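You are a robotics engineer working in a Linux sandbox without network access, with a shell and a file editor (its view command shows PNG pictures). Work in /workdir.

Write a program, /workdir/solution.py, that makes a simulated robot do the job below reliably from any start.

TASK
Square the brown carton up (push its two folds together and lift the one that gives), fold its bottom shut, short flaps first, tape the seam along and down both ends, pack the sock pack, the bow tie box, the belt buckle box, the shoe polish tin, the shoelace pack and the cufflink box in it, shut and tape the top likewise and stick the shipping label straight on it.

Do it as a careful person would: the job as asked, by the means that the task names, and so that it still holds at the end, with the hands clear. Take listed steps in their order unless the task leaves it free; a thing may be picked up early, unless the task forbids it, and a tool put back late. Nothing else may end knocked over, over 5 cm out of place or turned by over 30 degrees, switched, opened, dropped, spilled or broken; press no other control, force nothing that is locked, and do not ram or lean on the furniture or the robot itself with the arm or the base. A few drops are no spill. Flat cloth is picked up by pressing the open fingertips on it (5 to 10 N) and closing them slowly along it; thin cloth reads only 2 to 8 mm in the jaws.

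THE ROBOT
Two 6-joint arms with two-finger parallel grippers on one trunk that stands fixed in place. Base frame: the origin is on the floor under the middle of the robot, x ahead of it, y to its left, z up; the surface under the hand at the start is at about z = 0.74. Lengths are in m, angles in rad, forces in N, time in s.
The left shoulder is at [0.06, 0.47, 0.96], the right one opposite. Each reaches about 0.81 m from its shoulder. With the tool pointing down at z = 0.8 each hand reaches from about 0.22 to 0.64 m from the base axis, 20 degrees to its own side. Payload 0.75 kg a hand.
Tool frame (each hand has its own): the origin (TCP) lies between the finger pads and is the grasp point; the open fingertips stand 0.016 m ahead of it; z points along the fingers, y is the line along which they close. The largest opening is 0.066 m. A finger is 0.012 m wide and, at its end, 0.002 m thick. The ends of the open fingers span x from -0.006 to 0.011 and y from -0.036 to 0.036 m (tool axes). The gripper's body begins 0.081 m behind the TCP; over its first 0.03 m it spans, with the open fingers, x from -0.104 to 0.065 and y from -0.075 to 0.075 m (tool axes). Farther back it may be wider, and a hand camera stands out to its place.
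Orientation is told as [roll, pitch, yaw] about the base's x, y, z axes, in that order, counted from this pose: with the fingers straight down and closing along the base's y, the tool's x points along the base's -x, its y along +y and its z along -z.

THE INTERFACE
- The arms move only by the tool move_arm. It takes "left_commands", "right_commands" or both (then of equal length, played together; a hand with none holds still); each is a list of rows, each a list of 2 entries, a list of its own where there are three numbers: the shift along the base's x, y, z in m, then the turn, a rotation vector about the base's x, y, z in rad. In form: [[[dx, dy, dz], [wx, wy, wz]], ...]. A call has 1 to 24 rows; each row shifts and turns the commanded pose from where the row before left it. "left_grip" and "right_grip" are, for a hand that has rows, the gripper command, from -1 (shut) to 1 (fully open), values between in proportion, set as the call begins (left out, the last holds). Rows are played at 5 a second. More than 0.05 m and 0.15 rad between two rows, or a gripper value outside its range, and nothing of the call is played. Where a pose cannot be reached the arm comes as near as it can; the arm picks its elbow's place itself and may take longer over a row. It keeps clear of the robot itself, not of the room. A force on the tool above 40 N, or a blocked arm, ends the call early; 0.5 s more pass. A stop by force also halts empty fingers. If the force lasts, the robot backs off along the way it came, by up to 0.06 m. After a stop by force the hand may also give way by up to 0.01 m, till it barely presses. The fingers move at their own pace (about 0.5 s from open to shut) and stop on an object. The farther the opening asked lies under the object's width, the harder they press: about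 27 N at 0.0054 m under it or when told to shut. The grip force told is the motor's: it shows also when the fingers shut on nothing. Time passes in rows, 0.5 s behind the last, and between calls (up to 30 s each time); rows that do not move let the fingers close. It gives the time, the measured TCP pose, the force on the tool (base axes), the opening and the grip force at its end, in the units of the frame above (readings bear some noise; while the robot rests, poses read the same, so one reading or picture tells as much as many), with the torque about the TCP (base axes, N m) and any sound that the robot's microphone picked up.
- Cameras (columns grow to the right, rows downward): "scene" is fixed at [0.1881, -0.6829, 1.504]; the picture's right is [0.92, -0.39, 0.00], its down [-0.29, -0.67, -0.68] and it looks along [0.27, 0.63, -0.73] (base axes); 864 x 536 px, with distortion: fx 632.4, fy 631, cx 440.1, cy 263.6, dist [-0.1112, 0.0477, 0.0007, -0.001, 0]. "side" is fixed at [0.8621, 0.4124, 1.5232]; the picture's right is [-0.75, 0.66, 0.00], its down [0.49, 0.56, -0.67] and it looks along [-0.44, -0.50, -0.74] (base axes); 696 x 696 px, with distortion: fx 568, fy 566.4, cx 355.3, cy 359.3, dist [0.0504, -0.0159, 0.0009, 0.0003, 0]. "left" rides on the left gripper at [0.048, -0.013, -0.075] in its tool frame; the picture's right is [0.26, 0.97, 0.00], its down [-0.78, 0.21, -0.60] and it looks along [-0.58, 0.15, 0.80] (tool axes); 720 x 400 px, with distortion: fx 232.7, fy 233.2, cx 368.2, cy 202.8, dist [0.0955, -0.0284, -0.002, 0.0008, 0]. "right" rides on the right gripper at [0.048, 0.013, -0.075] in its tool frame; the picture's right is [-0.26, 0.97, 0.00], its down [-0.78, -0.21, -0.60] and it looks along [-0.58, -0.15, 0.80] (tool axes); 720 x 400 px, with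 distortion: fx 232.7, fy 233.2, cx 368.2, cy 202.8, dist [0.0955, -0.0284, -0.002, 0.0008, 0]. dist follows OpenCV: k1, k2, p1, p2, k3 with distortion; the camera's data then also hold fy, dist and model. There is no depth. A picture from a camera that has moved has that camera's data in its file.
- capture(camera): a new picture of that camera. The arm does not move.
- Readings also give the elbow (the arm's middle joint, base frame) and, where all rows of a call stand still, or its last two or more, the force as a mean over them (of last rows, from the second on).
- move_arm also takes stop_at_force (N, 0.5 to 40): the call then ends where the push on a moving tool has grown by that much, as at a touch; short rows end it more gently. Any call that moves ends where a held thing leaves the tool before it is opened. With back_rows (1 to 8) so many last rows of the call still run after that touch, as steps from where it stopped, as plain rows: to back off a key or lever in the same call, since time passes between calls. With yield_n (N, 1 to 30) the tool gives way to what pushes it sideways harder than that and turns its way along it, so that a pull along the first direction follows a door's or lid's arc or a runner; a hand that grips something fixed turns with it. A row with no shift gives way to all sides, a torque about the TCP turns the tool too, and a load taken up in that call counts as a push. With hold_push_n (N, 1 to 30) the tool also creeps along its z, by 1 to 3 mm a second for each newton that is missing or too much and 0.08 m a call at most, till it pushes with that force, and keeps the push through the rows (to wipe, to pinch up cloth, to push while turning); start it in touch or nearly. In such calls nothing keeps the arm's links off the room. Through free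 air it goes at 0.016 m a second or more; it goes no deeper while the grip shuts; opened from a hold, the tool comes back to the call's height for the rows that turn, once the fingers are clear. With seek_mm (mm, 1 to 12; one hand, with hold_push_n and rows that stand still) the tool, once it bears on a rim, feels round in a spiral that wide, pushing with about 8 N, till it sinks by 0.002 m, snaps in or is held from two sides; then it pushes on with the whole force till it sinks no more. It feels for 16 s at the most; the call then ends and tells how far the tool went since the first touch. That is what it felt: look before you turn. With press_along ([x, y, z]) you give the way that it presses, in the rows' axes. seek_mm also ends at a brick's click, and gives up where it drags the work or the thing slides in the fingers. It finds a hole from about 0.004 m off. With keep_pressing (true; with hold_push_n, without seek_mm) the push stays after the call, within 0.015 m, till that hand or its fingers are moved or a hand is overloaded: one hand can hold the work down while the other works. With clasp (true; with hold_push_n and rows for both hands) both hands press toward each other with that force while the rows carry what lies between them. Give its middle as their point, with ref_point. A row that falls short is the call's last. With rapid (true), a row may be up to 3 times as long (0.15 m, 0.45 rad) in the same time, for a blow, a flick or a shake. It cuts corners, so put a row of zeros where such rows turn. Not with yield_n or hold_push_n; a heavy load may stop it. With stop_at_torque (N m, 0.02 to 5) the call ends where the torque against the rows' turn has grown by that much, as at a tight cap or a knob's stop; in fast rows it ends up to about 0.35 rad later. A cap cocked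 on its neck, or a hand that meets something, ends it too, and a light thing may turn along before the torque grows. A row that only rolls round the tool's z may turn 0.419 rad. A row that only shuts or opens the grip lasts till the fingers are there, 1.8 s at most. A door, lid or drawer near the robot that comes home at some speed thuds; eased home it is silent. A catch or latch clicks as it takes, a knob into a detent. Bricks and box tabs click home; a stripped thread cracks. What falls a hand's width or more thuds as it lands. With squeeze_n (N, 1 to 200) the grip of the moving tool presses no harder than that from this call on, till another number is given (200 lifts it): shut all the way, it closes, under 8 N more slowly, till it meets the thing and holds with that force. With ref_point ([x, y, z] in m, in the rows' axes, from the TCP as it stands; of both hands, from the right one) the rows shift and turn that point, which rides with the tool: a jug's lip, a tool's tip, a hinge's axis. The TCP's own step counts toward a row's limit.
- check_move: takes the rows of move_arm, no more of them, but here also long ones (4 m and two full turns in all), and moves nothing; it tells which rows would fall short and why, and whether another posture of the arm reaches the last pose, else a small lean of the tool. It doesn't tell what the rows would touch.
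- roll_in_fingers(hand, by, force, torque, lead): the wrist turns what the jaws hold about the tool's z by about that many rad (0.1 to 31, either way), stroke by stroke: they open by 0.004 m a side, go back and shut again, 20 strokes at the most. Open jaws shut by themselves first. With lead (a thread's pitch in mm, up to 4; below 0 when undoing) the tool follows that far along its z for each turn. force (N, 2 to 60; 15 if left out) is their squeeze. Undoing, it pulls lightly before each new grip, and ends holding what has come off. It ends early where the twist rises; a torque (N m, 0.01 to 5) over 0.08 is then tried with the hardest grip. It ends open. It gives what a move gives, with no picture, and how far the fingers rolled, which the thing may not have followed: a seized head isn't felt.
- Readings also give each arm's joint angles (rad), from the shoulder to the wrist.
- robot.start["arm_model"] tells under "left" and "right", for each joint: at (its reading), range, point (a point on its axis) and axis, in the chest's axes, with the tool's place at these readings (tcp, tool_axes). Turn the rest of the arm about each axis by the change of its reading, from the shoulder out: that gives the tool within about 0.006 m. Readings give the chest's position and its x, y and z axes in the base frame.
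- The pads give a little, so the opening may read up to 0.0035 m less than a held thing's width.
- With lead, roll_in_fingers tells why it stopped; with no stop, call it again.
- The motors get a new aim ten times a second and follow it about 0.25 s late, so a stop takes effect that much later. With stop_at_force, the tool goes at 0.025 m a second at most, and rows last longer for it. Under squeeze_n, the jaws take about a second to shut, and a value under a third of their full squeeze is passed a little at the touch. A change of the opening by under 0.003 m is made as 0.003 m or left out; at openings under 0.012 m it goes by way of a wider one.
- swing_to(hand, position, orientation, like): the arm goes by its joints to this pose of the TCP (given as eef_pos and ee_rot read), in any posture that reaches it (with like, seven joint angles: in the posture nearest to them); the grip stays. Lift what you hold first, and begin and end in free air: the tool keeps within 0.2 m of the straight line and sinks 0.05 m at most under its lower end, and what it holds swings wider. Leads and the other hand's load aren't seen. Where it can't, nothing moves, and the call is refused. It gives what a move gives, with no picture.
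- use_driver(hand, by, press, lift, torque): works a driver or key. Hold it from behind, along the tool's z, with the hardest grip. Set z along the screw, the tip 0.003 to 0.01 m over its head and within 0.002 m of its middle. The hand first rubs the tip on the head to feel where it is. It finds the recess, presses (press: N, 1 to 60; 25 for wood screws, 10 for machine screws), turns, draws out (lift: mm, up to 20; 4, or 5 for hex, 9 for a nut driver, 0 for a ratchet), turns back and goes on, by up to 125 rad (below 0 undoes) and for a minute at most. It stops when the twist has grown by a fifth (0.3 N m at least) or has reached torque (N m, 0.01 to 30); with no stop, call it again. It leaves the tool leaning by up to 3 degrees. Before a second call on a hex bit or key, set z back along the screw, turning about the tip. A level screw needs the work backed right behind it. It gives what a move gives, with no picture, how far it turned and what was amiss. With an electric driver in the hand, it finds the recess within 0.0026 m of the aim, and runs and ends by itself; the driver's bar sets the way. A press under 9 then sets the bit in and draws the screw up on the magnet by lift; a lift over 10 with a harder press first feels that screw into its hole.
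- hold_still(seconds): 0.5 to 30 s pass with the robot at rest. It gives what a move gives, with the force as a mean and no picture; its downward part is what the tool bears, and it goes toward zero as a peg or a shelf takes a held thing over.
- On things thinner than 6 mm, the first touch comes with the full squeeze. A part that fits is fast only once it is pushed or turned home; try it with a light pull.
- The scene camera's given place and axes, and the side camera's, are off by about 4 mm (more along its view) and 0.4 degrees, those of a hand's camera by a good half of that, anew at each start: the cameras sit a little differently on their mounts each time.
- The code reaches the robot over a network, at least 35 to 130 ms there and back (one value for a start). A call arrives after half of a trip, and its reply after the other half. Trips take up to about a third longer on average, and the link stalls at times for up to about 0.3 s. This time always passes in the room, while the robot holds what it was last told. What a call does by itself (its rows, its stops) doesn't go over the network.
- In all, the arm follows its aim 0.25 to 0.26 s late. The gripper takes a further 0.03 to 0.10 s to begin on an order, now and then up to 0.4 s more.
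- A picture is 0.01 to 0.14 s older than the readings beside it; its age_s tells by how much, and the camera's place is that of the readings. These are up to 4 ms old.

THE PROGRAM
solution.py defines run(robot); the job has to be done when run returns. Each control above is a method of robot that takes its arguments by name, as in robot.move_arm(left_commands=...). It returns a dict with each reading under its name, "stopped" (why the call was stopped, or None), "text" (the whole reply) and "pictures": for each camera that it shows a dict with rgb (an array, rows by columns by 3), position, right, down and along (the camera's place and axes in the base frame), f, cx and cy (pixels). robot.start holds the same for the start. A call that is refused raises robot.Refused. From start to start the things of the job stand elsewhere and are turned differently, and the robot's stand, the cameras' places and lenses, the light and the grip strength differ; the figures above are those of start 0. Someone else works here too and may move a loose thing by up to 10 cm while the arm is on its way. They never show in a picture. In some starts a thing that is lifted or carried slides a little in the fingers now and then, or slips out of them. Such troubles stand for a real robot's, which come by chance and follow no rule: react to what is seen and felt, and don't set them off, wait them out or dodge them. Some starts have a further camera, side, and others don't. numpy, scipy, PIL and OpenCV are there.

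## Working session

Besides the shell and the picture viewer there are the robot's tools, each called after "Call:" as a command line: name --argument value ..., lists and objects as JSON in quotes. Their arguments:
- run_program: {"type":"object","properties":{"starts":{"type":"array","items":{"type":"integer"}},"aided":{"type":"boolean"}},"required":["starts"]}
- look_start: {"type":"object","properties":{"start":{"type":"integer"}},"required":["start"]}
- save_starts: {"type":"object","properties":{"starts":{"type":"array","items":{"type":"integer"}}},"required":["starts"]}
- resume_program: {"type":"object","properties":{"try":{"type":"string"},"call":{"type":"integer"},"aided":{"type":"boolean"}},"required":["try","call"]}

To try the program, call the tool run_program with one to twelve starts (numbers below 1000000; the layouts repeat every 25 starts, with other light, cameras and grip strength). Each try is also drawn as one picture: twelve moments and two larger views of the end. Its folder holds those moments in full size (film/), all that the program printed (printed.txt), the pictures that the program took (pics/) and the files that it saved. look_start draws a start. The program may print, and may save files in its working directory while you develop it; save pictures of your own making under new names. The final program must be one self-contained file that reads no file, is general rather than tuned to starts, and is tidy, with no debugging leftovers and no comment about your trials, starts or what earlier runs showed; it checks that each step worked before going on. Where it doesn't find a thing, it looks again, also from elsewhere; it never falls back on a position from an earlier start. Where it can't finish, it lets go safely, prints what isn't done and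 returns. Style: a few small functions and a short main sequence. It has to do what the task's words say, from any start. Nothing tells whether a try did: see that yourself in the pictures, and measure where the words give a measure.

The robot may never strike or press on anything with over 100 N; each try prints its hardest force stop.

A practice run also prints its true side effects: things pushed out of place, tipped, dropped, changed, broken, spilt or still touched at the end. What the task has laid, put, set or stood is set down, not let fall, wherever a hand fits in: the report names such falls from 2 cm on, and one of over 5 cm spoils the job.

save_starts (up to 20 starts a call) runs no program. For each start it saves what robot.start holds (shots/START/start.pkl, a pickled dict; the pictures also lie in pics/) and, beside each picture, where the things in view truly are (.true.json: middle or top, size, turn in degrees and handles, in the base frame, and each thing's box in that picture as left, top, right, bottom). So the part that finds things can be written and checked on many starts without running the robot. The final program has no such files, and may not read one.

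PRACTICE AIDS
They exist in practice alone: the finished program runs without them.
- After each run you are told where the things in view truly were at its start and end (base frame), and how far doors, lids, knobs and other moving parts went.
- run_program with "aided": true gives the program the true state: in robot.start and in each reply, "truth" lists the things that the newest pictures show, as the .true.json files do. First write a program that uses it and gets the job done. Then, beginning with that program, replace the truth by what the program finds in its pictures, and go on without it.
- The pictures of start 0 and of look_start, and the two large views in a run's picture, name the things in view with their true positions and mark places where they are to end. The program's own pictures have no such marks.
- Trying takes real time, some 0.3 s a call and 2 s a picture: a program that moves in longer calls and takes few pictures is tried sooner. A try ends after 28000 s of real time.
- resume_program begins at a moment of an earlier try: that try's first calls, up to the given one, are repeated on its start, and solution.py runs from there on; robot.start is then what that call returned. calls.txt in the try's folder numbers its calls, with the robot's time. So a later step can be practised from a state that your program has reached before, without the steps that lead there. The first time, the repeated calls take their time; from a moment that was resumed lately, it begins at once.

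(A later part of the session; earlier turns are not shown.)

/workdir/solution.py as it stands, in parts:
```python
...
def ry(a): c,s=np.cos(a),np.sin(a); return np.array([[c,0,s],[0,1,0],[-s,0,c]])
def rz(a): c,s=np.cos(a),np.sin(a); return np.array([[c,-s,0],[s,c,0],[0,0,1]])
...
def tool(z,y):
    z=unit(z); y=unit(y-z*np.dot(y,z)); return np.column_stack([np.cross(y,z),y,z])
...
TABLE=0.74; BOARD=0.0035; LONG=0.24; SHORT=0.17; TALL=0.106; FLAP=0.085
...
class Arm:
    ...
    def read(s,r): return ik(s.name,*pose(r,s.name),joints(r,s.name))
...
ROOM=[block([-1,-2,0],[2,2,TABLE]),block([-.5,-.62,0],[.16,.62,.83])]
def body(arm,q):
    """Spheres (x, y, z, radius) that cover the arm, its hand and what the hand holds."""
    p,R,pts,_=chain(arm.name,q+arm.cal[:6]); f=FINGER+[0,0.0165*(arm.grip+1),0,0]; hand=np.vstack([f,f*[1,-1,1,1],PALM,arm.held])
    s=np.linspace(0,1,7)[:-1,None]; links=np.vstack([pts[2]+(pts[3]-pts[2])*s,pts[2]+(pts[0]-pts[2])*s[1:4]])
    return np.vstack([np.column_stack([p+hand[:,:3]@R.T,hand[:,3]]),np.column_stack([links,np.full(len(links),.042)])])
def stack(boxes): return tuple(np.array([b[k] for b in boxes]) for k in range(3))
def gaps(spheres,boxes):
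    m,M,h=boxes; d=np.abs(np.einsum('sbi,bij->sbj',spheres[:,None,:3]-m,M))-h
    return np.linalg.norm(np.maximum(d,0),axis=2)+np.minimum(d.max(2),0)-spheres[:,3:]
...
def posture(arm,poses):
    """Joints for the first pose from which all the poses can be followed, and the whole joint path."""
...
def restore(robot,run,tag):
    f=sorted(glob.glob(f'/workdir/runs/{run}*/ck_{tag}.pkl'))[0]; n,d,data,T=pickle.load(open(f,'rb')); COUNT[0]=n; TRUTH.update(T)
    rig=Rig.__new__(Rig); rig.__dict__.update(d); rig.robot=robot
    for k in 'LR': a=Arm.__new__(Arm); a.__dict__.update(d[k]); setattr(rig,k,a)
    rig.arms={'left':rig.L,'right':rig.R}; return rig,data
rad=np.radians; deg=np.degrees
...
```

```bash
cd /workdir; cat dev/vis.py dev/plan.py dev/base.py dev/gun.py dev/cl.py dev/mk.sh dev/dry.py dev/t.py dev/lg dev/mont.py
```

```text
from scipy.optimize import least_squares
from scipy.ndimage import map_coordinates
TABLE=0.74; BOARD=0.0035; LONG=0.24; SHORT=0.17; TALL=0.106; FLAP=0.085
def carton_boxes(p,R,angle,bottom=(0,0,0,0),top=(0,0,0,0)):
    """frame: x bottom->top, y along the long side, z from front wall to back wall; origin middle of front wall's inner face.
    walls order: front,left,back,right"""
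    d=SHORT*np.array([0,-np.cos(angle),np.sin(angle)]); A=np.array([0,-LONG/2,0]); c=[A,-A,-A+d,A+d]; X=np.array([1.,0,0]); out=[]
    for i in range(4):
        a,b=c[i],c[(i+1)%4]; L=np.linalg.norm(b-a); e=(b-a)/L; n=np.cross(X,e); m=(a+b)/2-n*BOARD/2; hh=TALL/2-(i%2)*0.004
        out.append((m,np.column_stack([X,e,n]),np.array([hh,L/2,BOARD/2])))
        for s,f in ((-1,bottom[i]),(1,top[i])):
            u=s*X*np.cos(f)+n*np.sin(f)
            out.append((m+s*hh*X+u*FLAP/2,np.column_stack([u,e,np.cross(u,e)]),np.array([FLAP/2,L/2-0.002-0.001*(i%2),BOARD/2])))
    return [(p+R@m,R@M,h) for m,M,h in out]
def hits(o,d,boxes):
    best=np.full(len(d),np.inf); face=np.full(len(d),-1)
    for k,(m,M,h) in enumerate(boxes):
        a=(o-m)@M; b=d@M; b[b==0]=1e-12; t1=(-np.sign(b)*h-a)/b; t2=(np.sign(b)*h-a)/b
        t=t1.max(1); ok=(t<t2.min(1))&(t>0)&(t<best); best[ok]=t[ok]; face[ok]=3*k+t1.argmax(1)[ok]
    return best,face
def edge_samples(boxes,step=0.008):
    ids=[];loc=[];tan=[]
    for k,(m,M,h) in enumerate(boxes):
        for a in range(3):
            n=int(2*h[a]/step)
            if n<2: continue
            for s1 in (-1,1):
                for s2 in (-1,1):
                    P=np.zeros((n,3)); P[:,a]=((np.arange(n)+.5)/n*2-1)*h[a]; P[:,(a+1)%3]=s1*h[(a+1)%3]; P[:,(a+2)%3]=s2*h[(a+2)%3]
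                    ids+= [k]*n; loc.append(P); tan.append(np.tile(np.eye(3)[a],(n,1)))
    return np.array(ids),np.vstack(loc),np.vstack(tan)
def place(boxes,ids,loc):
    m=np.array([b[0] for b in boxes]); M=np.array([b[1] for b in boxes]); return m[ids]+np.einsum('nij,nj->ni',M[ids],loc)
def outline(c,boxes,hide=()):
    ids,loc,tan=edge_samples(boxes); P=place(boxes,ids,loc); o=np.array(c['position']); X=(P-o)@caxes(c)
    H,W=c['rgb'].shape[:2]; k=(X[:,2]>0.02)&(np.abs(X[:,0])<X[:,2]*W*0.55/c['f'])&(np.abs(X[:,1])<X[:,2]*H*0.55/c['f'])
    ids,loc,tan,P=ids[k],loc[k],tan[k],P[k]
    if not len(ids): return ids,loc,np.zeros((0,2)),np.zeros((0,2))
    uv=project(c,P); t=project(c,place(boxes,ids,loc+tan*0.001))-uv; n=t[:,::-1]*[1,-1]/np.maximum(np.linalg.norm(t,axis=1),1e-9)[:,None]
    a=hits(o,rays(c,uv+0.3*n),boxes)[1]>=0; b=hits(o,rays(c,uv-0.3*n),boxes)[1]>=0
    n[a]*=-1; k=(a!=b)&(hits(o,rays(c,uv+4*n),boxes)[1]<0)&(uv>3).all(1)&(uv<[W-4,H-4]).all(1)
    if len(hide): k&=hits(o,P-o,hide)[0]>1
    return ids[k],loc[k],uv[k],n[k]
def balance(c):
    im=cv2.GaussianBlur(c['rgb'].astype(np.float32),(0,0),0.7)+2; s=im[::4,::4].reshape(-1,3); L=np.log(s); g=s[:,1]
    k=(np.abs(L[:,0]-L[:,2]-0.08)<0.25)&(np.abs(L[:,0]+L[:,2]-2*L[:,1])<0.16)&(g>70); k&=g>np.percentile(g[k],60) if k.sum()>100 else k
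    return im/(np.median(s[k],0) if k.sum()>50 else np.array([150,146,137.]))
def ramp(x,a,b): return np.clip((x-a)/(b-a),0,1)
def card_map(c):
    im=balance(c); L=np.log(im); warm=L[...,0]-L[...,2]; green=L[...,1]-0.6*L[...,0]-0.4*L[...,2]; v=im.max(2)
    card=ramp(warm,0.1,0.4)*ramp(np.abs(green),0.22,0.14)*ramp(warm,1.0,0.85)
    dark=((v<0.42)&(card<0.6))|(v<0.16); blind=cv2.dilate(cv2.morphologyEx(dark.astype(np.uint8),cv2.MORPH_OPEN,np.ones((7,7))),np.ones((5,5)))
    return np.maximum(card,ramp(v,0.55,0.25)),blind
def find_edges(maps,uv,n,reach,k=4):
    S,blind=maps; t=np.arange(-reach-k,reach+k+1); xy=uv[:,None]+t[None,:,None]*n[:,None]; co=[xy[...,1],xy[...,0]]
    s=map_coordinates(S,co,order=1,mode='nearest'); b=map_coordinates(blind,co,order=0,cval=1)
    cs=np.cumsum(np.pad(s,((0,0),(1,0))),1); cb=np.cumsum(np.pad(b.astype(float),((0,0),(1,0))),1); i=np.arange(k,len(t)-k)
    r=((cs[:,i]-cs[:,i-k])-(cs[:,i+k+1]-cs[:,i+1]))/k; r[cb[:,i+k+1]-cb[:,i-k]>0]=0
    j=(r-0.25*np.abs(t[i])/reach).argmax(1); a=np.arange(len(uv)); ok=r[a,j]>0.5
    w=np.maximum(s[:,:-1]-s[:,1:],0)*(np.abs(t[:-1]+.5-t[i][j][:,None])<2.6); at=(w*(t[:-1]+.5)).sum(1)/np.maximum(w.sum(1),1e-6)
    return ok&(w.sum(1)>0.3),uv+at[:,None]*n
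def moved(c,M,d,about):
    A=M@caxes(c); return dict(c,position=about+M@(np.array(c['position'])-about)+d,right=A[:,0],down=A[:,1],along=A[:,2])
def fit(x,sigma,model,views,reaches=(25,14,7,4,3),mean=None):
    """views: (maps, camera(x))"""
    mean=x.copy() if mean is None else mean
    for reach in reaches:
        boxes=model(x); M=[]; tot=0
        for maps,cam in views:
            ids,loc,uv,n=outline(cam(x),boxes)
            if not len(ids): continue
            ok,at=find_edges(maps,uv,n,reach); M.append((cam,ids[ok],loc[ok],at[ok],n[ok])); tot+=(map_coordinates(maps[1],uv.T[::-1],order=0)==0).sum()
        def res(x):
            boxes=model(x); r=np.concatenate([((project(cam(x),place(boxes,ids,loc))-at)*n).sum(1) for cam,ids,loc,at,n in M]); s=max(reach/4,0.8)
            return r,s
        def cost(x):
            r,s=res(x); return np.concatenate([np.sign(r)*np.sqrt(np.log1p((r/s)**2))*0.5,(x-mean)/sigma])
        sol=least_squares(cost,x,x_scale=sigma,max_nfev=12); x=sol.x
    r=res(x)[0]; return x,(np.abs(r)<1.5).sum()/max(tot,1),len(r),np.sqrt(np.diag(np.linalg.inv(sol.jac.T@sol.jac)))
def draw(c,boxes,im=None,col=(0,255,0)):
    im=c['rgb'][:,:,::-1].copy() if im is None else im
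    ids,loc,tan=edge_samples(boxes,0.003); P=place(boxes,ids,loc); o=np.array(c['position']); X=(P-o)@caxes(c)
    k=(hits(o,P-o,boxes)[0]>0.995)&(X[:,2]>0.02)&(np.abs(X[:,0])<1.8*X[:,2])&(np.abs(X[:,1])<1.2*X[:,2])
    for u in project(c,P[k]).round().astype(int):
        if 0<=u[0]<im.shape[1] and 0<=u[1]<im.shape[0]: im[u[1],u[0]]=col
    return im
FINGER=np.array([[.002,.002,.012,.005],[.001,.005,-.002,.010],[0,.008,-.02,.016],[.012,.011,-.043,.016],[-.012,.011,-.043,.016],[0,.01,-.065,.021]])
PALM=np.array([[0,y,-.086,.023] for y in (-.058,-.03,0,.03,.058)]+[[0,0,-.115,.04],[0,.03,-.115,.028],[0,-.03,-.115,.028],[0,0,-.16,.035],[0,0,-.2,.042],[-.094,0,-.112,.033],[-.055,0,-.125,.02],[.055,0,-.08,.016],[.04,0,-.095,.016]])
def block(lo,hi): lo,hi=np.array(lo,float),np.array(hi,float); return (lo+hi)/2,np.eye(3),(hi-lo)/2
ROOM=[block([-1,-2,0],[2,2,TABLE]),block([-.5,-.62,0],[.16,.62,.83])]
def body(arm,q):
    """Spheres (x, y, z, radius) that cover the arm, its hand and what the hand holds."""
    p,R,pts,_=chain(arm.name,q+arm.cal[:6]); f=FINGER+[0,0.0165*(arm.grip+1),0,0]; hand=np.vstack([f,f*[1,-1,1,1],PALM,arm.held])
    s=np.linspace(0,1,7)[:-1,None]; links=np.vstack([pts[2]+(pts[3]-pts[2])*s,pts[2]+(pts[0]-pts[2])*s[1:4]])
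    return np.vstack([np.column_stack([p+hand[:,:3]@R.T,hand[:,3]]),np.column_stack([links,np.full(len(links),.042)])])
def stack(boxes): return tuple(np.array([b[k] for b in boxes]) for k in range(3))
def gaps(spheres,boxes):
    m,M,h=boxes; d=np.abs(np.einsum('sbi,bij->sbj',spheres[:,None,:3]-m,M))-h
    return np.linalg.norm(np.maximum(d,0),axis=2)+np.minimum(d.max(2),0)-spheres[:,3:]
def apart(a,b): return (np.linalg.norm(a[:,None,:3]-b[None,:,:3],axis=2)-a[:,3:]-b[:,3]).min()
def route(arm,goal,other,boxes,margin=0.025,start=None):
    """Corners of a joint path to goal that keeps clear of the boxes and of the other arm."""
    start=arm.q if start is None else start; boxes=stack(ROOM+boxes); them=body(other,other.q); rng=np.random.default_rng(0)
    def room(q): s=body(arm,q); return np.append(gaps(s,boxes).min(0),apart(s,them)-0.015)
    ends=[(q,room(q)) for q in (start,goal)]
    def free(q):
        need=np.minimum.reduce([np.minimum(margin,r-0.004+0.03*np.abs(q-e).max()) for e,r in ends])
        return (room(q)>=need).all()
    def clear(a,b):
        n=int(np.abs((b-a)*[1,1,1,.5,.6,.35]).max()/0.035)+1
        return all(free(a+(b-a)*k/n) for k in sorted(range(1,n+1),key=lambda k:-(k&-k)))
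    way=[start,goal]
    if not clear(start,goal):
        trees=[[(start,None)],[(goal,None)]]; way=None
        for k in range(1500):
            A,B=trees[k%2],trees[1-k%2]; q=start+(goal-start)*rng.random()+rng.normal(size=6)*[.3,.35,.3,.5,.5,.5]*(1+k/300)+[0,-.25,0,0,0,0]
            q=np.clip(q,LO+[1.6,.7,.55,.05,.05,.05],HI-[1,.05,.3,.05,.05,.05]); a=min(A,key=lambda n:np.abs(n[0]-q).sum())
            q=a[0]+(q-a[0])*min(1,rng.uniform(0.15,1.5)/np.abs(q-a[0]).max())
            if not clear(a[0],q): continue
            A.append((q,a)); b=min(B,key=lambda n:np.abs(n[0]-q).sum())
            if clear(q,b[0]):
                back=lambda n:[n[0]]+(back(n[1]) if n[1] else []); way=(back(A[-1])[::-1]+back(b))[::1-2*(k%2)]; break
        if way is None: raise Unreachable(f'no free way for the {arm.name} arm')
        for _ in range(2):
            way=[q for a,b in zip(way,way[1:]) for q in (a,(a+b)/2)]+[goal]; i=0
            while i<len(way)-2:
                j=next(j for j in range(len(way)-1,i,-1) if j==i+1 or clear(way[i],way[j])); way=way[:i+1]+way[j:]; i+=1
    return way[1:]
BRANCHES=np.array([[0,0,1.5,0,1,0],[0,0,1.5,0,-1,0],[0,0,1.5,2,1,-2],[0,0,1.5,-2,1,2],[0,0,1.5,2,-1,-2],[0,0,1.5,-2,-1,2],[0,0,1.5,2,1,2],[0,0,1.5,-2,1,-2]])
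def posture(arm,poses):
    """Joints for the first pose from which all the poses can be followed, and the whole joint path."""
    best=None; seen=[]; err=None
    for near in BRANCHES:
        try:
            q=arm.solve(poses[0],near)
            if any(np.abs(q-o).max()<0.01 for o in seen): continue
            seen.append(q); t=np.array([q]+arm.track(poses[1:],q=q))
        except Unreachable as e: err=e; continue
        c=np.abs(np.diff(t,axis=0)).sum()+0.3*np.abs(q-arm.q).sum()+0.5*np.abs(t[:,3]).max()
        if best is None or c<best[0]: best=(c,t)
    if best is None: raise err
    return best[1]
def travel(rig,arm,poses,boxes,**kw):
    """Bring an arm through free air to the first of the poses (or to given joints)."""
    goal=poses if isinstance(poses,np.ndarray) else posture(arm,poses)[0]
    if kw: rig.play(**{arm.name:[arm.q]*3},**kw)
    return all(rig.slew(arm,q) for q in route(arm,goal,rig.other(arm),boxes))
import sys, os, pickle, json, glob, time
LOG=open('log.txt','w')
def log(*a):
    print(*a,file=LOG); LOG.flush()
np.set_printoptions(precision=4,suppress=True,linewidth=200)
TRUTH={}; NOW={}; COUNT=[0]; REC=[]
_call=Rig.call
def _logged(s,name,**kw):
    COUNT[0]+=1; r=_call(s,name,**kw)
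    NOW.clear()
    for t in r.get('truth',[]): TRUTH[t['name']]=t; NOW[t['name']]=t
    if name=='capture': log(COUNT[0],'capture',kw['camera']); return r
    REC.append((COUNT[0],name,{h:(a.q.copy(),a.way.copy(),a.bias.copy(),a.sent,a.read(r) if 'clock' in r else None,a.load,r.get(h+'_force'),r.get(h+'_moment')) for h,a in s.arms.items()}))
    for h,a in s.arms.items():
        if h+'_commands' in kw or kw.get('hand')==h:
            q=a.read(r)
            if q is None: q=joints(r,h)
            p,R=a.true(q); p0,R0=a.true()
            log(COUNT[0],h[0],'at',np.round(p,3),'err',np.round((p-p0)*1000).astype(int),'rot',np.round(logr(R@R0.T)*1000).astype(int),'F',r[h+'_force'],'w',r[h+'_width'],'q',np.round(q,2))
    extra=[l for l in r['text'].split('\n') if not l.startswith(('left_','right_','chest','clock','left joints allow','right joints allow','stops so far'))]
    if extra: log('   !!',extra)
    return r
Rig.call=_logged
def state(tag=''):
    f=lambda *ns:' '.join(('%g'%NOW['brown carton '+n]['now'] if 'brown carton '+n in NOW else '.') for n in ns); c=NOW.get('brown carton'); g=NOW.get('blue tape gun')
    W=('front','left','back','right')
    log('  ##',COUNT[0],tag,c and (c['centre'],c['yaw'],c['tilt']),'inside',NOW.get('brown carton inside',{}).get('top'),'| wall',f('right wall','left wall'),'| bot',f(*[w+' bottom flap' for w in W]),'| top',f(*[w+' top flap' for w in W]),'| gun',g and (g['centre'],g['yaw'],g['tilt'],g.get('handles')))
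def snap(rig,tag='',cams=('scene','side')):
    seen={}
    for c in cams:
        if c in SIDE or c in rig.fixed: rig.shoot(c); seen.update(NOW)
    NOW.update(seen); state(tag)
def checkpoint(rig,tag,**data):
    robot=rig.robot; rig.robot=None; r=rig.r; rig.r={k:v for k,v in r.items() if k!='pictures'}
    pickle.dump((COUNT[0],{k:(v.__dict__ if isinstance(v,Arm) else v) for k,v in rig.__dict__.items() if k!='arms'},data,TRUTH),open(f'ck_{tag}.pkl','wb')); rig.robot=robot; rig.r=r
    pickle.dump(REC,open('rec.pkl','wb')); log('CHECKPOINT',tag,COUNT[0])
def restore(robot,run,tag):
    f=sorted(glob.glob(f'/workdir/runs/{run}*/ck_{tag}.pkl'))[0]; n,d,data,T=pickle.load(open(f,'rb')); COUNT[0]=n; TRUTH.update(T)
    rig=Rig.__new__(Rig); rig.__dict__.update(d); rig.robot=robot
    for k in 'LR': a=Arm.__new__(Arm); a.__dict__.update(d[k]); setattr(rig,k,a)
    rig.arms={'left':rig.L,'right':rig.R}; return rig,data
rad=np.radians; deg=np.degrees
def tip(P,R,y=0): return (np.array(P,float)-R@[0.002,y,0.016],R)
def up(P,z): return (P[0]+[0,0,z],P[1])
def branch(a,poses):
    best=None
    for near in ([0,0,1.5,0,1,0],[0,0,1.5,0,-1,0],[0,0,1.5,2,1,-2],[0,0,1.5,-2,1,2],[0,0,1.5,2,-1,-2],[0,0,1.5,-2,-1,2]):
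        try: q=a.solve(poses[0],np.array(near,float)); t=np.array([q]+a.track(poses[1:],q=q))
        except Unreachable as e: err=e; continue
        c=np.abs(np.diff(t,axis=0)).sum()+0.3*np.abs(q-a.q).sum()
        if best is None or c<best[0]: best=(c,q)
    if best is None: raise err
    return best[1]
def clutter():
    out=[]
    for n,t in TRUTH.items():
        if 'carton' in n or 'centre' not in t or 'size' not in t or 'gun' in n or 'label' in n and 'feeder' not in n: continue
        out.append((np.array(t['centre']),rz(rad(t.get('yaw',0))),np.array(t['size'])/2))
    return out+[block([.68,-.5,.74],[1,.1,1.03]),block([.27,-.5,.74],[.61,-.36,.8])]
def gunR(n,t,a):
    X=-(np.cos(a)*n+np.sin(a)*t); Z=np.cross(n,t); return np.column_stack([X,np.cross(Z,X),Z])
def gstate(rig,tag,cams=('scene','side')):
    snap(rig,tag,cams); g=NOW.get('blue tape gun'); p,Rm=rig.at(rig.R)
    if g:
        h=Rm.T@(np.array(g['handles'][0])-p); c=Rm.T@(np.array(g['centre'])-p); log('  @@',tag,'handle in tool',np.round(h,3),'centre',np.round(c,3),'w',rig.r['right_width'],rig.r['right_grip_force'],'F',rig.r['right_force'],[k for k in NOW if 'tape' in k and 'gun' not in k])
GRIP=np.array([-0.19,0.034,-0.003]); GT=ry(-rad(36))@DOWN
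def held(p,G): return (np.array(p)+G@GRIP,G@GT)
def gun_pose(rig):
    p,Rm=rig.at(rig.R); G=Rm@GT.T; return p-G@GRIP,G
def hull(p,K,x=0.138): return (p,K,np.array([x,0.124,0.089]))
def clasp_pose(p,K,side,tau,at=(0,0.02),gap=0):
    """side +1: the wall at +y of the carton's frame K"""
    z=np.array([np.sin(tau),-side*np.cos(tau),0]); x=np.array([np.cos(tau),side*np.sin(tau),0]); M=K@np.column_stack([x,np.cross(z,x),z])
    return tip(p+K@[at[0],side*(0.1235+gap+0.006*abs(np.sin(tau))),at[1]],M)
def glide(frames,step=0.02,turn=0.08):
    out=[frames[0]]
    for a,b in zip(frames,frames[1:]):
        d=b[0]-a[0]; t=logr(b[1]@a[1].T); n=int(max(np.linalg.norm(d)/step,np.linalg.norm(t)/turn))+1
        out+=[(a[0]+d*k/n,rv(t*k/n)@a[1]) for k in range(1,n+1)]
    return out
TIPS=np.array([[x,y,0.016] for x in (-0.004,0.007) for y in (-0.002,0.002)])
def poke(P,n,M):
    """Pose in which the shut fingertips, turned as M, touch the point P of a face with the outward normal n."""
    c=M@[0.0015,0,0.016]; return P-c-n*((TIPS@M.T-c)@n).min(),M
def prod(p,K,side,u,roll,gap=0,down=rad(28),fwd=rad(15)):
    n=side*K[:,1]; f=np.cross(K[:,1],[0,0,1.]); z=unit(-n+np.tan(fwd)*f-np.tan(down)*np.array([0,0,1.]))
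    return poke(p+K@[u,0,0]+n*(0.1235+gap),n,tool(z,np.cross([0,0,1.],z))@rz(-side*roll/np.dot(z,-n)))
#!/bin/bash
cd /workdir; cat dev/kin.py dev/cam.py dev/vis.py dev/arm.py dev/plan.py dev/base.py "$@" > solution.py; python3 -m py_compile solution.py
#!/usr/bin/env python3
"""dry run of solution.py with an ideal robot (catches reach errors). usage: dry.py [start]"""
import os,sys,pickle,numpy as np
os.makedirs('/tmp/dry',exist_ok=True); os.chdir('/tmp/dry'); G={'__name__':'x'}; exec(open('/workdir/solution.py').read(),G)
st=pickle.load(open(f'/workdir/shots/{sys.argv[1] if len(sys.argv)>1 else 24}/start.pkl','rb'))
def call(s,name,**kw):
    r=dict(st,stopped=None)
    for h,a in s.arms.items(): a.grip=kw.get(h+'_grip',a.grip)
    for h,a in s.arms.items():
        p,R=G['fk'](h,a.q); r[h+'_eef_pos']=p; r[h+'_ee_rot']=G['Rot'].from_matrix(R@G['DOWN'].T).as_euler('xyz'); r[h+'_joint angles']=np.insert(a.q,2,0)
    s.r=r; G['NOW'].update(G['TRUTH']); return r
G['Rig'].call=call
class R: start=st
G['run'](R()); print('dry ok')
exec(open('/workdir/dev/kin.py').read()); exec(open('/workdir/dev/cam.py').read())
np.set_printoptions(precision=4,suppress=True,linewidth=200)
import glob,json,pickle
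exec(open('/workdir/dev/vis.py').read())
#!/bin/bash
d=$(ls -d /workdir/runs/* | sort -V | tail -1); [ -n "$2" ] && d=$(ls -d /workdir/runs/$2* | head -1)
grep -v capture $d/log.txt | grep -E "${1:-.}" | sed 's/  */ /g; s/, /,/g' | cut -c1-${W:-210}; tail -5 $d/printed.txt
#!/usr/bin/env python3
"""mont.py run pattern [scale] [cols] [crop x0,y0,x1,y1] [range a:b]"""
import cv2, numpy as np, sys, glob, os
run=sys.argv[1]
if not os.path.isdir(run): run=sorted(glob.glob('/workdir/runs/%03d_*'%int(run)))[0] if int(run)>0 else sorted(glob.glob('/workdir/runs/*'),key=lambda s:int(os.path.basename(s).split('_')[0]))[-1]
pat=sys.argv[2]; sc=float(sys.argv[3]) if len(sys.argv)>3 else 0.6; cols=int(sys.argv[4]) if len(sys.argv)>4 else 3
crop=[int(x) for x in sys.argv[5].split(',')] if len(sys.argv)>5 and sys.argv[5]!='-' else None
fs=[]
for p in pat.split(','): fs+=sorted(glob.glob(run+'/'+p if '/' in p else run+'/pics/*'+p+'*.png'))
fs=[f for f in fs if not os.path.basename(f).startswith('000_')] or fs
if len(sys.argv)>6:
    if ':' in sys.argv[6]: fs=fs[slice(*[int(x) if x else None for x in sys.argv[6].split(':')])]
    else: fs=[fs[int(x)] for x in sys.argv[6].split(',')]
ims=[]
for f in fs:
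    im=cv2.imread(f)
    if crop: im=im[crop[1]:crop[3],crop[0]:crop[2]]
    im=cv2.resize(im,None,fx=sc,fy=sc,interpolation=cv2.INTER_AREA if sc<1 else cv2.INTER_CUBIC)
    im=(255*(im/255.)**0.7).astype(np.uint8)
    cv2.putText(im,os.path.basename(f)[:-4],(3,14),0,0.5,(0,255,255),1); ims.append(im)
H=max(i.shape[0] for i in ims); W=max(i.shape[1] for i in ims)
ims=[cv2.copyMakeBorder(i,0,H-i.shape[0],0,W-i.shape[1],0) for i in ims]
while len(ims)%cols: ims.append(np.zeros_like(ims[0]))
cv2.imwrite('/workdir/v/m.png',np.vstack([np.hstack(ims[k:k+cols]) for k in range(0,len(ims),cols)]))
print(run,len(fs))
```

```bash
cd /workdir; cat dev/e13.py dev/e10.py dev/e5.py dev/e9.py; cat shots/24/pics/*scene*.true.json | head -c 5000
```

```text
def run(robot):
    rig,d=restore(robot,'027','tube'); L,R=rig.L,rig.R; p=np.array([0.428,-0.047,0.8285]); K=rz(rad(2)); obs=clutter()+[hull(p,K)]
    goal=np.array([0.40,-0.09,0.878]); way=[]
    for f in np.linspace(0,1,19):
        a=f*np.pi/2; c=p+(goal-p)*f; c[2]=TABLE+0.0885*np.cos(a)+0.138*np.sin(a)+0.012*min(f*10,(1-f)*10,1); way.append((c,rz(rad(2)*(1-f))@ry(a),rad(20)*np.sin(a)**2*min(1,(1-f)*9)))
    def H(w,back=0,yaw=rad(35),flip=1):
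        c,K,e=w; F=K@ry(e); M=F@tool([np.cos(yaw),np.sin(yaw),0],np.array([0,0,flip*1.]))
        return c+K@[-0.053,0,0.0868]+F@[-0.05,-0.01,0]-M[:,2]*back,M
    travel(rig,R,[H(way[0],0.1)]+[H(w) for w in way],obs,right_grip=-0.2)
    rig.go(right=H(way[0]),step=0.015); rig.settle(R); rig.play(right=[R.q]*4,right_grip=-1); snap(rig,'pinch')
    for part in (way[1:5],way[5:11],way[11:17],way[17:]):
        rig.go(right=[H(w) for w in part],step=0.015); snap(rig,'way')
    rig.play(right=[R.q]*4,right_grip=0); rig.go(right=H(way[-1],0.1)); snap(rig,'free'); checkpoint(rig,'stand')
def run(robot):
    rig,d=restore(robot,'014','90'); L,R=rig.L,rig.R; L.grip=-1; f=[0.4299,-0.0363,-0.0056]; C=rz(f[2]); o=np.array([f[0],f[1],TABLE]); W=lambda x,y,z:o+C@[x,y,z]
    Rp=lambda t,y,z:tip(W(0,-0.29+y,z),C@rx(rad(t))@DOWN,-0.033)
    arc=lambda th,t=8:Rp(t,0.17*(1-np.cos(rad(th))),0.17*np.sin(rad(th))+0.001-0.004*min(th/60,1))
    box=[block([.29,-.16,.74],[.57,.09,.92])]
    rig.go(left=up(L.true(),0.1)); travel(rig,L,PARK['left'],box+clutter()); state('park')
    R.push=np.array([0,2,-5.]); rig.go(right=[arc(a,t) for a,t in((100,8),(110,10),(120,13),(130,16),(135,18))],step=0.01); snap(rig,135,['side','scene'])
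    rig.call('hold_still',seconds=20); snap(rig,'held',['side'])
    rig.go(right=[arc(a,t) for a,t in((130,16),(120,13),(110,10),(100,8),(90,8))],step=0.01); snap(rig,90,['side'])
    R.push=np.zeros(3); rig.go(right=arc(90)); rig.go(right=(arc(90)[0]+[0,-0.04,0.05],arc(90)[1]),step=0.01); snap(rig,'free',['side'])
    rig.call('hold_still',seconds=20); snap(rig,'later'); checkpoint(rig,'tube')
def tip(P,R,y=0): return (np.array(P,float)-R@[0.002,y,0.016],R)
def run(robot):
    rig,d=restore(robot,'006','cal'); L,R=rig.L,rig.R; f=d['flat']; C=rz(f[2]); o=np.array([f[0],f[1],TABLE]); W=lambda x,y,z:o+C@[x,y,z]; n0=np.array([0,0,1.5,0,1,0]); rad=np.radians
    Lp=lambda t,y=0.123,z=0.0:tip(W(0,y,z),C@rx(-rad(t))@DOWN)
    Rp=lambda t,y,z:tip(W(0,-0.29+y,z),C@rx(rad(t))@DOWN,-0.033)
    up=lambda P,z:(P[0]+[0,0,z],P[1])
    arc=lambda th,t=8:Rp(t,0.17*(1-np.cos(rad(th))),0.17*np.sin(rad(th))+0.001-0.004*min(th/60,1))
    rig.play(left=L.sweep(L.solve(up(Lp(25,0.13),0.08),n0)),right=R.sweep(R.solve(up(Rp(5,-0.012,0),0.08),n0)),left_grip=-1,right_grip=1)
    rig.go(left=Lp(27,0.132,0.006),right=Rp(8,-0.012,0.009)); rig.settle(L,R,tol=0.001)
    rig.go(left=Lp(27,0.123,-0.001),right=Rp(8,0,0.007),step=0.005); L.way[:]=0
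    for F,th in [(10,2),(22,2),(22,5),(22,10),(16,20),(10,35),(6,50),(4,65)]:
        y,z=0.17*(1-np.cos(rad(th))),0.17*np.sin(rad(th)); u=C@unit([0,0.41-y,-z]); R.push=F*u; L.push=-F*u*[1,1,0]*0.9+[0,0,-1]
        ok=rig.go(left=[Lp(27,0.123,-0.001)]*3,right=arc(th),step=0.01)
    snap(rig,F,['side']); R.push=np.array([0,3,-3.]); L.push=np.array([0,-3,0]); rig.go(left=Lp(27,0.123,-0.001),right=arc(74),step=0.01); snap(rig,74,['side'])
    R.push=np.array([0,2,-5.]); L.push=np.zeros(3); rig.go(left=Lp(27,0.123,0.001),right=arc(78),step=0.01); rig.go(left=Lp(30,0.17,0.1)); snap(rig,'left off',['side'])
    rig.go(right=[arc(84),arc(90)],step=0.01); snap(rig,90,['side']); checkpoint(rig,'90')
    c=NOW['brown carton']['centre']; H=np.array([c[0]-0.049,c[1]+0.1235,0.83])
    def F(f,r=0.05,off=0):
        f=rad(f); hd=np.interp(f,[0,2.2],[-0.5,0.2]); return tip(H+[-r*np.cos(f)-off*np.sin(f),-r*np.sin(f)+off*np.cos(f),0],rz(hd)@ry(-1.45)@DOWN)
    rig.play(left=L.sweep(L.solve(up(F(0,off=0.05),0.07),np.array([0.8,0.3,2.4,0,-0.7,0]))))
    rig.go(left=F(0,off=0.02))
    for top in (45,90,110,130):
        rig.go(left=[F(f) for f in np.arange(0,top+1,5.0)[::-3][::-1]],step=0.02); snap(rig,f'fold {top}',['side'])
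        rig.go(left=[F(f,off=0.005) for f in np.arange(0,top+1,5.0)[::-3]],step=0.02); snap(rig,'free',['side'])
    rig.call('hold_still',seconds=20); snap(rig,'later',['side','left'])
    checkpoint(rig,'flap')
def run(robot):
    rig,d=restore(robot,'006','cal'); L,R=rig.L,rig.R
    g0=np.array([0.587,-0.481,0.769]); G0=rz(rad(5)); P=held(g0,G0); n0=np.array([0,0,1.5,0,1,0])
    q=R.solve(up(P,0.06),np.array([0,0,1.5,0,-1,0])); rig.play(right=R.sweep(q),right_grip=0.6); rig.go(right=P,step=0.01); rig.settle(R)
    rig.play(right=[R.q]*5,right_grip=-1); gstate(rig,'grip',['side']); R.push=np.array([0,0,3.])
    rig.go(right=up(P,0.2),step=0.015); gstate(rig,'lift',['side','right'])
    n=np.array([0,0,1.]); t=unit([-1,0,0]); S=np.array([0.47,0.0,0.762])
    Q=lambda s,h=0,a=30:held(S+t*s+n*h,gunR(n,t,rad(a)))
    q=branch(R,[Q(0,0.12),Q(0,0),Q(0.1,0,30)]); log(q)
    path=R.sweep(q); log(np.round([ (lambda p,Rm:(p-Rm@GT.T@GRIP)[2])(*R.true(x)) for x in path],2))
    rig.play(right=path); gstate(rig,'turned',['side','scene','right'])
    rig.play(left=L.sweep(L.solve(view_pose('left',np.array([0.45,0,0.76]),np.array([0.47,0.15,0.87]),0),n0)))
    rig.go(right=Q(0,0.015)); gstate(rig,'near',['side','scene','right']); checkpoint(rig,'gun')
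    rig.go(right=Q(0,0),step=0.005); s=0
    for F in (3,6,10,15):
        R.push=np.array([0,0,3.-F]); rig.play(right=[R.q]*4); s+=0.018; rig.go(right=Q(s),step=0.006); gstate(rig,F,['scene','left'])
    R.push=np.array([0,0,3.]); rig.go(right=Q(s,0.03),step=0.01); gstate(rig,'up',['scene','left'])
{"time_s": 0.0, "things": [{"name": "brown carton", "centre": [0.43, -0.035, 0.742], "size": [0.24, 0.106, 0.004], "yaw": -90.0, "tilt": 0, "foot_top_z": [0.74, 0.743], "box": [371, 282, 478, 339]}, {"name": "sock pack", "centre": [0.289, 0.184, 0.759], "size": [0.085, 0.05, 0.038], "yaw": 62.0, "tilt": 0, "foot_top_z": [0.74, 0.778], "box": [371, 379, 431, 430]}, {"name": "brown carton inside", "top": [0.383, -0.035, 0.828], "size": [0.228, 0.158], "yaw": -90.0}, {"name": "bow tie box", "centre": [0.507, 0.162, 0.753], "size": [0.085, 0.048, 0.026], "yaw": 92.0, "tilt": 0, "foot_top_z": [0.74, 0.766], "box": [302, 294, 356, 344]}, {"name": "belt buckle box", "centre": [0.39, 0.277, 0.752], "size": [0.056, 0.05, 0.024], "yaw": -87.0, "tilt": 0, "foot_top_z": [0.74, 0.764], "box": [294, 379, 342, 427]}, {"name": "shoe polish tin", "centre": [0.467, 0.264, 0.751], "size": [0.053, 0.053, 0.022], "yaw": 97.0, "tilt": 0, "foot_top_z": [0.74, 0.762], "box": [280, 351, 313, 384]}, {"name": "shoelace pack", "centre": [0.601, 0.116, 0.75], "size": [0.075, 0.034, 0.02], "yaw": -1.0, "tilt": 0, "foot_top_z": [0.74, 0.76]}, {"name": "cufflink box", "centre": [0.305, 0.275, 0.755], "size": [0.05, 0.044, 0.03], "yaw": -95.0, "tilt": 0, "foot_top_z": [0.74, 0.77], "box": [329, 414, 373, 460]}, {"name": "shipping label", "centre": [0.59, 0.225, 0.815], "size": [0.076, 0.114, 0.0], "yaw": -90.0, "tilt": 0, "foot_top_z": [0.814, 0.816], "box": [282, 299, 300, 313]}, {"name": "small sail", "centre":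 [0.355, 0.381, 0.779], "size": [0.041, 0.096, 0.043], "yaw": -90.0, "tilt": 0, "foot_top_z": [0.758, 0.801]}, {"name": "small sail", "centre": [0.355, 0.436, 0.779], "size": [0.041, 0.096, 0.043], "yaw": -90.0, "tilt": 0, "foot_top_z": [0.758, 0.801]}, {"name": "topmast", "centre": [0.49, 0.355, 0.783], "size": [0.028, 0.028, 0.087], "yaw": -70.0, "tilt": 0, "foot_top_z": [0.74, 0.827]}, {"name": "brown carton front bottom flap", "centre": [0.334, -0.035, 0.742], "handles": [[0.299, 0.004, 0.742]], "moves": "turns", "axis": [0.0, 1.0, 0.0], "pivot": [0.377, -0.035, 0.742], "now": 0.0, "shut_open": [90.0, 0.0], "box": [411, 283, 533, 369]}, {"name": "brown carton back bottom flap", "centre": [0.334, -0.205, 0.752], "handles": [[0.299, -0.244, 0.752]], "moves": "turns", "axis": [0.0, -1.0, 0.0], "pivot": [0.377, -0.205, 0.752], "now": 0.0, "shut_open": [90.0, 0.0], "box": [477, 216, 587, 308]}, {"name": "brown carton left bottom flap", "centre": [0.338, 0.0, 0.749], "handles": [[0.303, -0.027, 0.75]], "moves": "turns", "axis": [0.0, -1.0, 0.03], "pivot": [0.381, 0.0, 0.749], "now": 0.0, "shut_open": [90.0, 0.0], "box": [409, 281, 507, 367]}, {"name": "brown carton back wall", "centre": [0.43, -0.205, 0.752], "moves": "turns", "axis": [-1.0, 0.0, 0.0], "pivot": [0.43, -0.325, 0.75], "now": 178.0, "shut_open": [90.0, 0.0], "box": [436, 190, 554, 282]}]}
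```

View /workdir/start0/pics/000_scene.png

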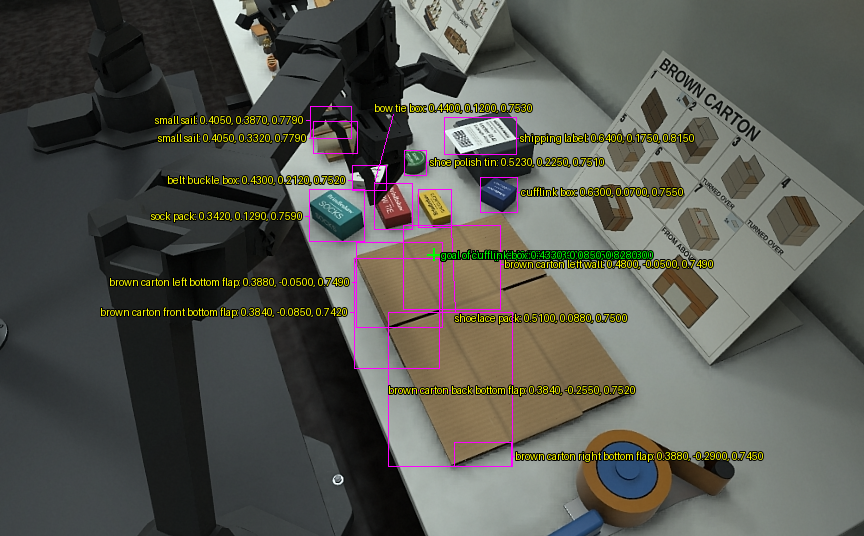

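```bash
cd /workdir; dev/mk.sh dev/e13.py; cat > /tmp/a.py <<'E'
import os,pickle
os.makedirs('/tmp/dry',exist_ok=True); os.chdir('/tmp/dry'); exec(open('/workdir/solution.py').read())
rig,d=restore(None,'027','tube'); L,R=rig.L,rig.R; p=np.array([0.428,-0.047,0.8285]); K=rz(rad(2))
for gy,gz in ((-0.09,0),(-0.12,20),(-0.12,45)):
  goal=np.array([0.40,gy,0.878]); way=[]
  for f in np.linspace(0,1,19):
    a=f*np.pi/2; c=p+(goal-p)*f; c[2]=TABLE+0.0885*np.cos(a)+0.138*np.sin(a)+0.012*min(f*10,(1-f)*10,1); way.append((c,rz(rad(2)*(1-f)+rad(gz)*f)@ry(a),rad(20)*np.sin(a)**2*min(1,(1-f)*9)))
  def H(w,back=0,yaw=rad(35),flip=1):
    c,K,e=w; F=K@ry(e); M=F@tool([np.cos(yaw),np.sin(yaw),0],np.array([0,0,flip*1.]))
    return c+K@[-0.053,0,0.0868]+F@[-0.05,-0.01,0]-M[:,2]*back,M
  for flip in (1,-1):
    for yaw in (0,15,25,35,45,55,65):
        try:
            t=posture(R,[H(way[0],0.06,rad(yaw),flip)]+[H(w,0,rad(yaw),flip) for w in way]); print(gy,gz,flip,yaw,'minq4',np.abs(t[:,4]).min().round(2),t[0].round(2),t[-1].round(2),min(gaps(body(R,q),stack(ROOM)).min() for q in t).round(3))
        except Unreachable as e: print(gy,gz,flip,yaw,'no')
E
python3 /tmp/a.py
```

```text
-0.09 0 1 0 no
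-0.09 0 1 15 no
-0.09 0 1 25 no
-0.09 0 1 35 no
-0.09 0 1 45 minq4 0.02 [ 1.22  0.42  2.51  0.35 -1.37  1.49] [0.52 0.48 1.34 0.74 1.03 1.76] 0.038
-0.09 0 1 55 no
-0.09 0 1 65 minq4 0.57 [ 0.85  0.42  2.52  2.75  1.37 -1.5 ] [0.44 0.49 1.52 1.25 1.01 1.3 ] 0.06
-0.09 0 -1 0 no
-0.09 0 -1 15 no
-0.09 0 -1 25 minq4 0.49 [ 1.48  0.48  2.29 -2.16  1.37  1.27] [ 0.62  0.58  1.04  0.31  1.28 -1.02] 0.015
-0.09 0 -1 35 minq4 0.23 [ 1.37  0.44  2.42 -2.46  1.35  1.39] [ 0.57  0.52  1.2   0.51  1.13 -1.18] 0.027
-0.09 0 -1 45 minq4 0.02 [ 1.22  0.42  2.51  0.35 -1.37 -1.65] [ 0.52  0.48  1.34  0.74  1.03 -1.38] 0.038
-0.09 0 -1 55 minq4 0.31 [ 1.04  0.41  2.54 -0.02 -1.38 -1.57] [ 0.48  0.48  1.44 -2.15 -1.    1.53] 0.043
-0.09 0 -1 65 minq4 0.58 [ 0.85  0.42  2.52 -0.39 -1.38 -1.5 ] [ 0.44  0.49  1.52 -1.89 -1.02  1.3 ] 0.05
-0.12 20 1 0 no
-0.12 20 1 15 no
-0.12 20 1 25 no
-0.12 20 1 35 no
-0.12 20 1 45 no
-0.12 20 1 55 no
-0.12 20 1 65 minq4 0.72 [ 0.85  0.42  2.52  2.75  1.37 -1.5 ] [0.42 0.69 1.17 1.1  1.39 1.33] 0.06
-0.12 20 -1 0 no
-0.12 20 -1 15 no
-0.12 20 -1 25 no
-0.12 20 -1 35 no
-0.12 20 -1 45 minq4 0.21 [ 1.22  0.42  2.51  0.35 -1.37 -1.65] [ 0.49  0.66  1.03 -2.41 -1.4   1.58] 0.038
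-0.12 20 -1 55 minq4 0.48 [ 1.04  0.41  2.54 -0.02 -1.38 -1.57] [ 0.45  0.67  1.11 -2.22 -1.38  1.46] 0.043
-0.12 20 -1 65 minq4 0.73 [ 0.85  0.42  2.52 -0.39 -1.38 -1.5 ] [ 0.42  0.69  1.17 -2.04 -1.4   1.33] 0.05
-0.12 45 1 0 no
-0.12 45 1 15 no
-0.12 45 1 25 no
-0.12 45 1 35 no
-0.12 45 1 45 no
-0.12 45 1 55 no
-0.12 45 1 65 no
-0.12 45 -1 0 no
-0.12 45 -1 15 no
-0.12 45 -1 25 no
-0.12 45 -1 35 no
-0.12 45 -1 45 no
-0.12 45 -1 55 no
-0.12 45 -1 65 no
```

```bash
cd /workdir; sed -i 's/yaw=rad(35),flip=1/yaw=rad(25),flip=-1/' dev/e13.py; dev/mk.sh dev/e13.py; python3 dev/dry.py
```

```text
Traceback (most recent call last):
  File "/workdir/dev/dry.py", line 14, in <module>
    G['run'](R()); print('dry ok')
    ~~~~~~~~^^^^^
  File "<string>", line 404, in run
NameError: name 'hull' is not defined
```

```bash
cd /workdir; dev/mk.sh dev/cl.py dev/gun.py dev/e13.py; python3 dev/dry.py
```

```text
dry ok
```

Call:
resume_program --try "027_start24" --call 71 --aided true

```text
start 24: the program ran to its end; ended at 163 s after 26 calls; force stops 0; side effects: none; picture: runs/033_start24/film.png
truly, at the start (base frame, m): brown carton middle [0.43, -0.035, 0.742], turned -90.0 degrees; sock pack middle [0.289, 0.184, 0.759], turned 62.0 degrees; brown carton inside top [0.383, -0.035, 0.828], turned -90.0 degrees; bow tie box middle [0.507, 0.162, 0.753], turned 92.0 degrees; belt buckle box middle [0.39, 0.277, 0.752], turned -87.0 degrees; shoe polish tin middle [0.467, 0.264, 0.751], turned 97.0 degrees; shoelace pack middle [0.601, 0.116, 0.75], turned -1.0 degrees; cufflink box middle [0.305, 0.275, 0.755], turned -95.0 degrees; shipping label middle [0.59, 0.225, 0.815], turned -90.0 degrees; small sail middle [0.355, 0.381, 0.779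], turned -90.0 degrees; small sail middle [0.355, 0.436, 0.779], turned -90.0 degrees; topmast middle [0.49, 0.355, 0.783], turned -70.0 degrees; brown carton front bottom flap middle [0.334, -0.035, 0.742], turned to 0.0 degrees (shut 90.0, open 0.0); brown carton back bottom flap middle [0.334, -0.205, 0.752], turned to 0.0 degrees (shut 90.0, open 0.0); brown carton left bottom flap middle [0.338, 0.0, 0.749], turned to 0.0 degrees (shut 90.0, open 0.0); brown carton back wall middle [0.43, -0.205, 0.752], turned to 178.0 degrees (shut 90.0, open 0.0)
truly, at the end (base frame, m): brown carton middle [0.309, -0.08, 0.879], turned -90.0 degrees; sock pack middle [0.289, 0.184, 0.759], turned 62.0 degrees; brown carton inside top [0.396, -0.079, 0.926], turned -90.0 degrees; bow tie box middle [0.507, 0.163, 0.753], turned 92.0 degrees; belt buckle box middle [0.39, 0.277, 0.752], turned -87.0 degrees; shoe polish tin middle [0.467, 0.264, 0.751], turned 97.0 degrees; shoelace pack middle [0.603, 0.117, 0.75], turned -2.0 degrees; cufflink box middle [0.305, 0.275, 0.755], turned -95.0 degrees; shipping label middle [0.59, 0.225, 0.815], turned -90.0 degrees; brown carton back bottom flap middle [0.483, -0.082, 0.975], turned to 0.0 degrees (shut 90.0, open 0.0); brown carton right bottom flap middle [0.397, -0.203, 0.971], turned to 0.0 degrees (shut 90.0, open 0.0); brown carton back wall middle [0.483, -0.082, 0.879], turned to 91.3 degrees (shut 90.0, open 0.0); brown carton front bottom flap middle [0.309, -0.08, 0.975], turned to 0.1 degrees (shut 90.0, open 0.0); brown carton right wall middle [0.397, -0.203, 0.879], turned to 88.7 degrees (shut 90.0, open 0.0); brown carton left bottom flap middle [0.395, 0.041, 0.971], turned to -0.0 degrees (shut 90.0, open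 0.0); brown carton left wall middle [0.395, 0.041, 0.879], turned to 88.7 degrees (shut 90.0, open 0.0)
truly, parts that move: brown carton front bottom flap turns from 90 (shut) to 0 (open) degrees: 0 at the start, 0 to 0.1 on the way, 0.1 at the end; brown carton back bottom flap turns from 90 (shut) to 0 (open) degrees: 0 at the start, -2.8 to 0.9 on the way, 0 at the end; brown carton left bottom flap turns from 90 (shut) to 0 (open) degrees: 0 at the start, 0 to 0 on the way, -0 at the end; brown carton back wall turns from 90 (shut) to 0 (open) degrees: 178 at the start, 86.4 to 178 on the way, 91.3 at the end; brown carton right wall turns from 90 (shut) to 0 (open) degrees: 93.6 at the start, 88.7 to 93.6 on the way, 88.7 at the end; brown carton back top flap turns from 90 (shut) to 0 (open) degrees: 0 at the start, 0 to 0 on the way, 0 at the end; brown carton right bottom flap turns from 90 (shut) to 0 (open) degrees: 0 at the start, 0 to 0 on the way, 0 at the end; brown carton right top flap turns from 90 (shut) to 0 (open) degrees: 0 at the start, 0 to 0 on the way, 0 at the end
```

```bash
cd /workdir; dev/lg '##|CHECK'; python3 dev/mont.py 0 side 0.5 4
```

```text
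 ## 81 pinch ([0.426,-0.052,0.743],-88.0,0) inside None | wall 93 93 | bot 0.1 -0 -0 0 | top . . 0 . | gun None
 ## 84 way ([0.379,-0.053,0.804],-88.0,24) inside [0.372,-0.053,0.902] | wall 89.6 89.6 | bot 0.1 -0 0.9 0 | top . . . . | gun None
 ## 87 way ([0.315,-0.065,0.88],-89.0,61) inside [0.368,-0.064,0.963] | wall 89 89 | bot 0.1 -0 -0.8 0 | top . . . . | gun None
 ## 90 way ([0.297,-0.075,0.94],-90.0,96) inside [0.388,-0.074,0.977] | wall 89 89 | bot 0.1 -0 -2.8 0 | top . . . . | gun None
 ## 93 way ([0.309,-0.08,0.879],-90.0,90) inside [0.396,-0.08,0.927] | wall 88.8 88.8 | bot 0.1 -0 -0 0 | top . . . . | gun None
 ## 97 free ([0.309,-0.08,0.879],-90.0,90) inside [0.396,-0.079,0.926] | wall 88.7 88.7 | bot 0.1 -0 0 0 | top . . . . | gun None
CHECKPOINT stand 97
/workdir/runs/033_start24 7
```

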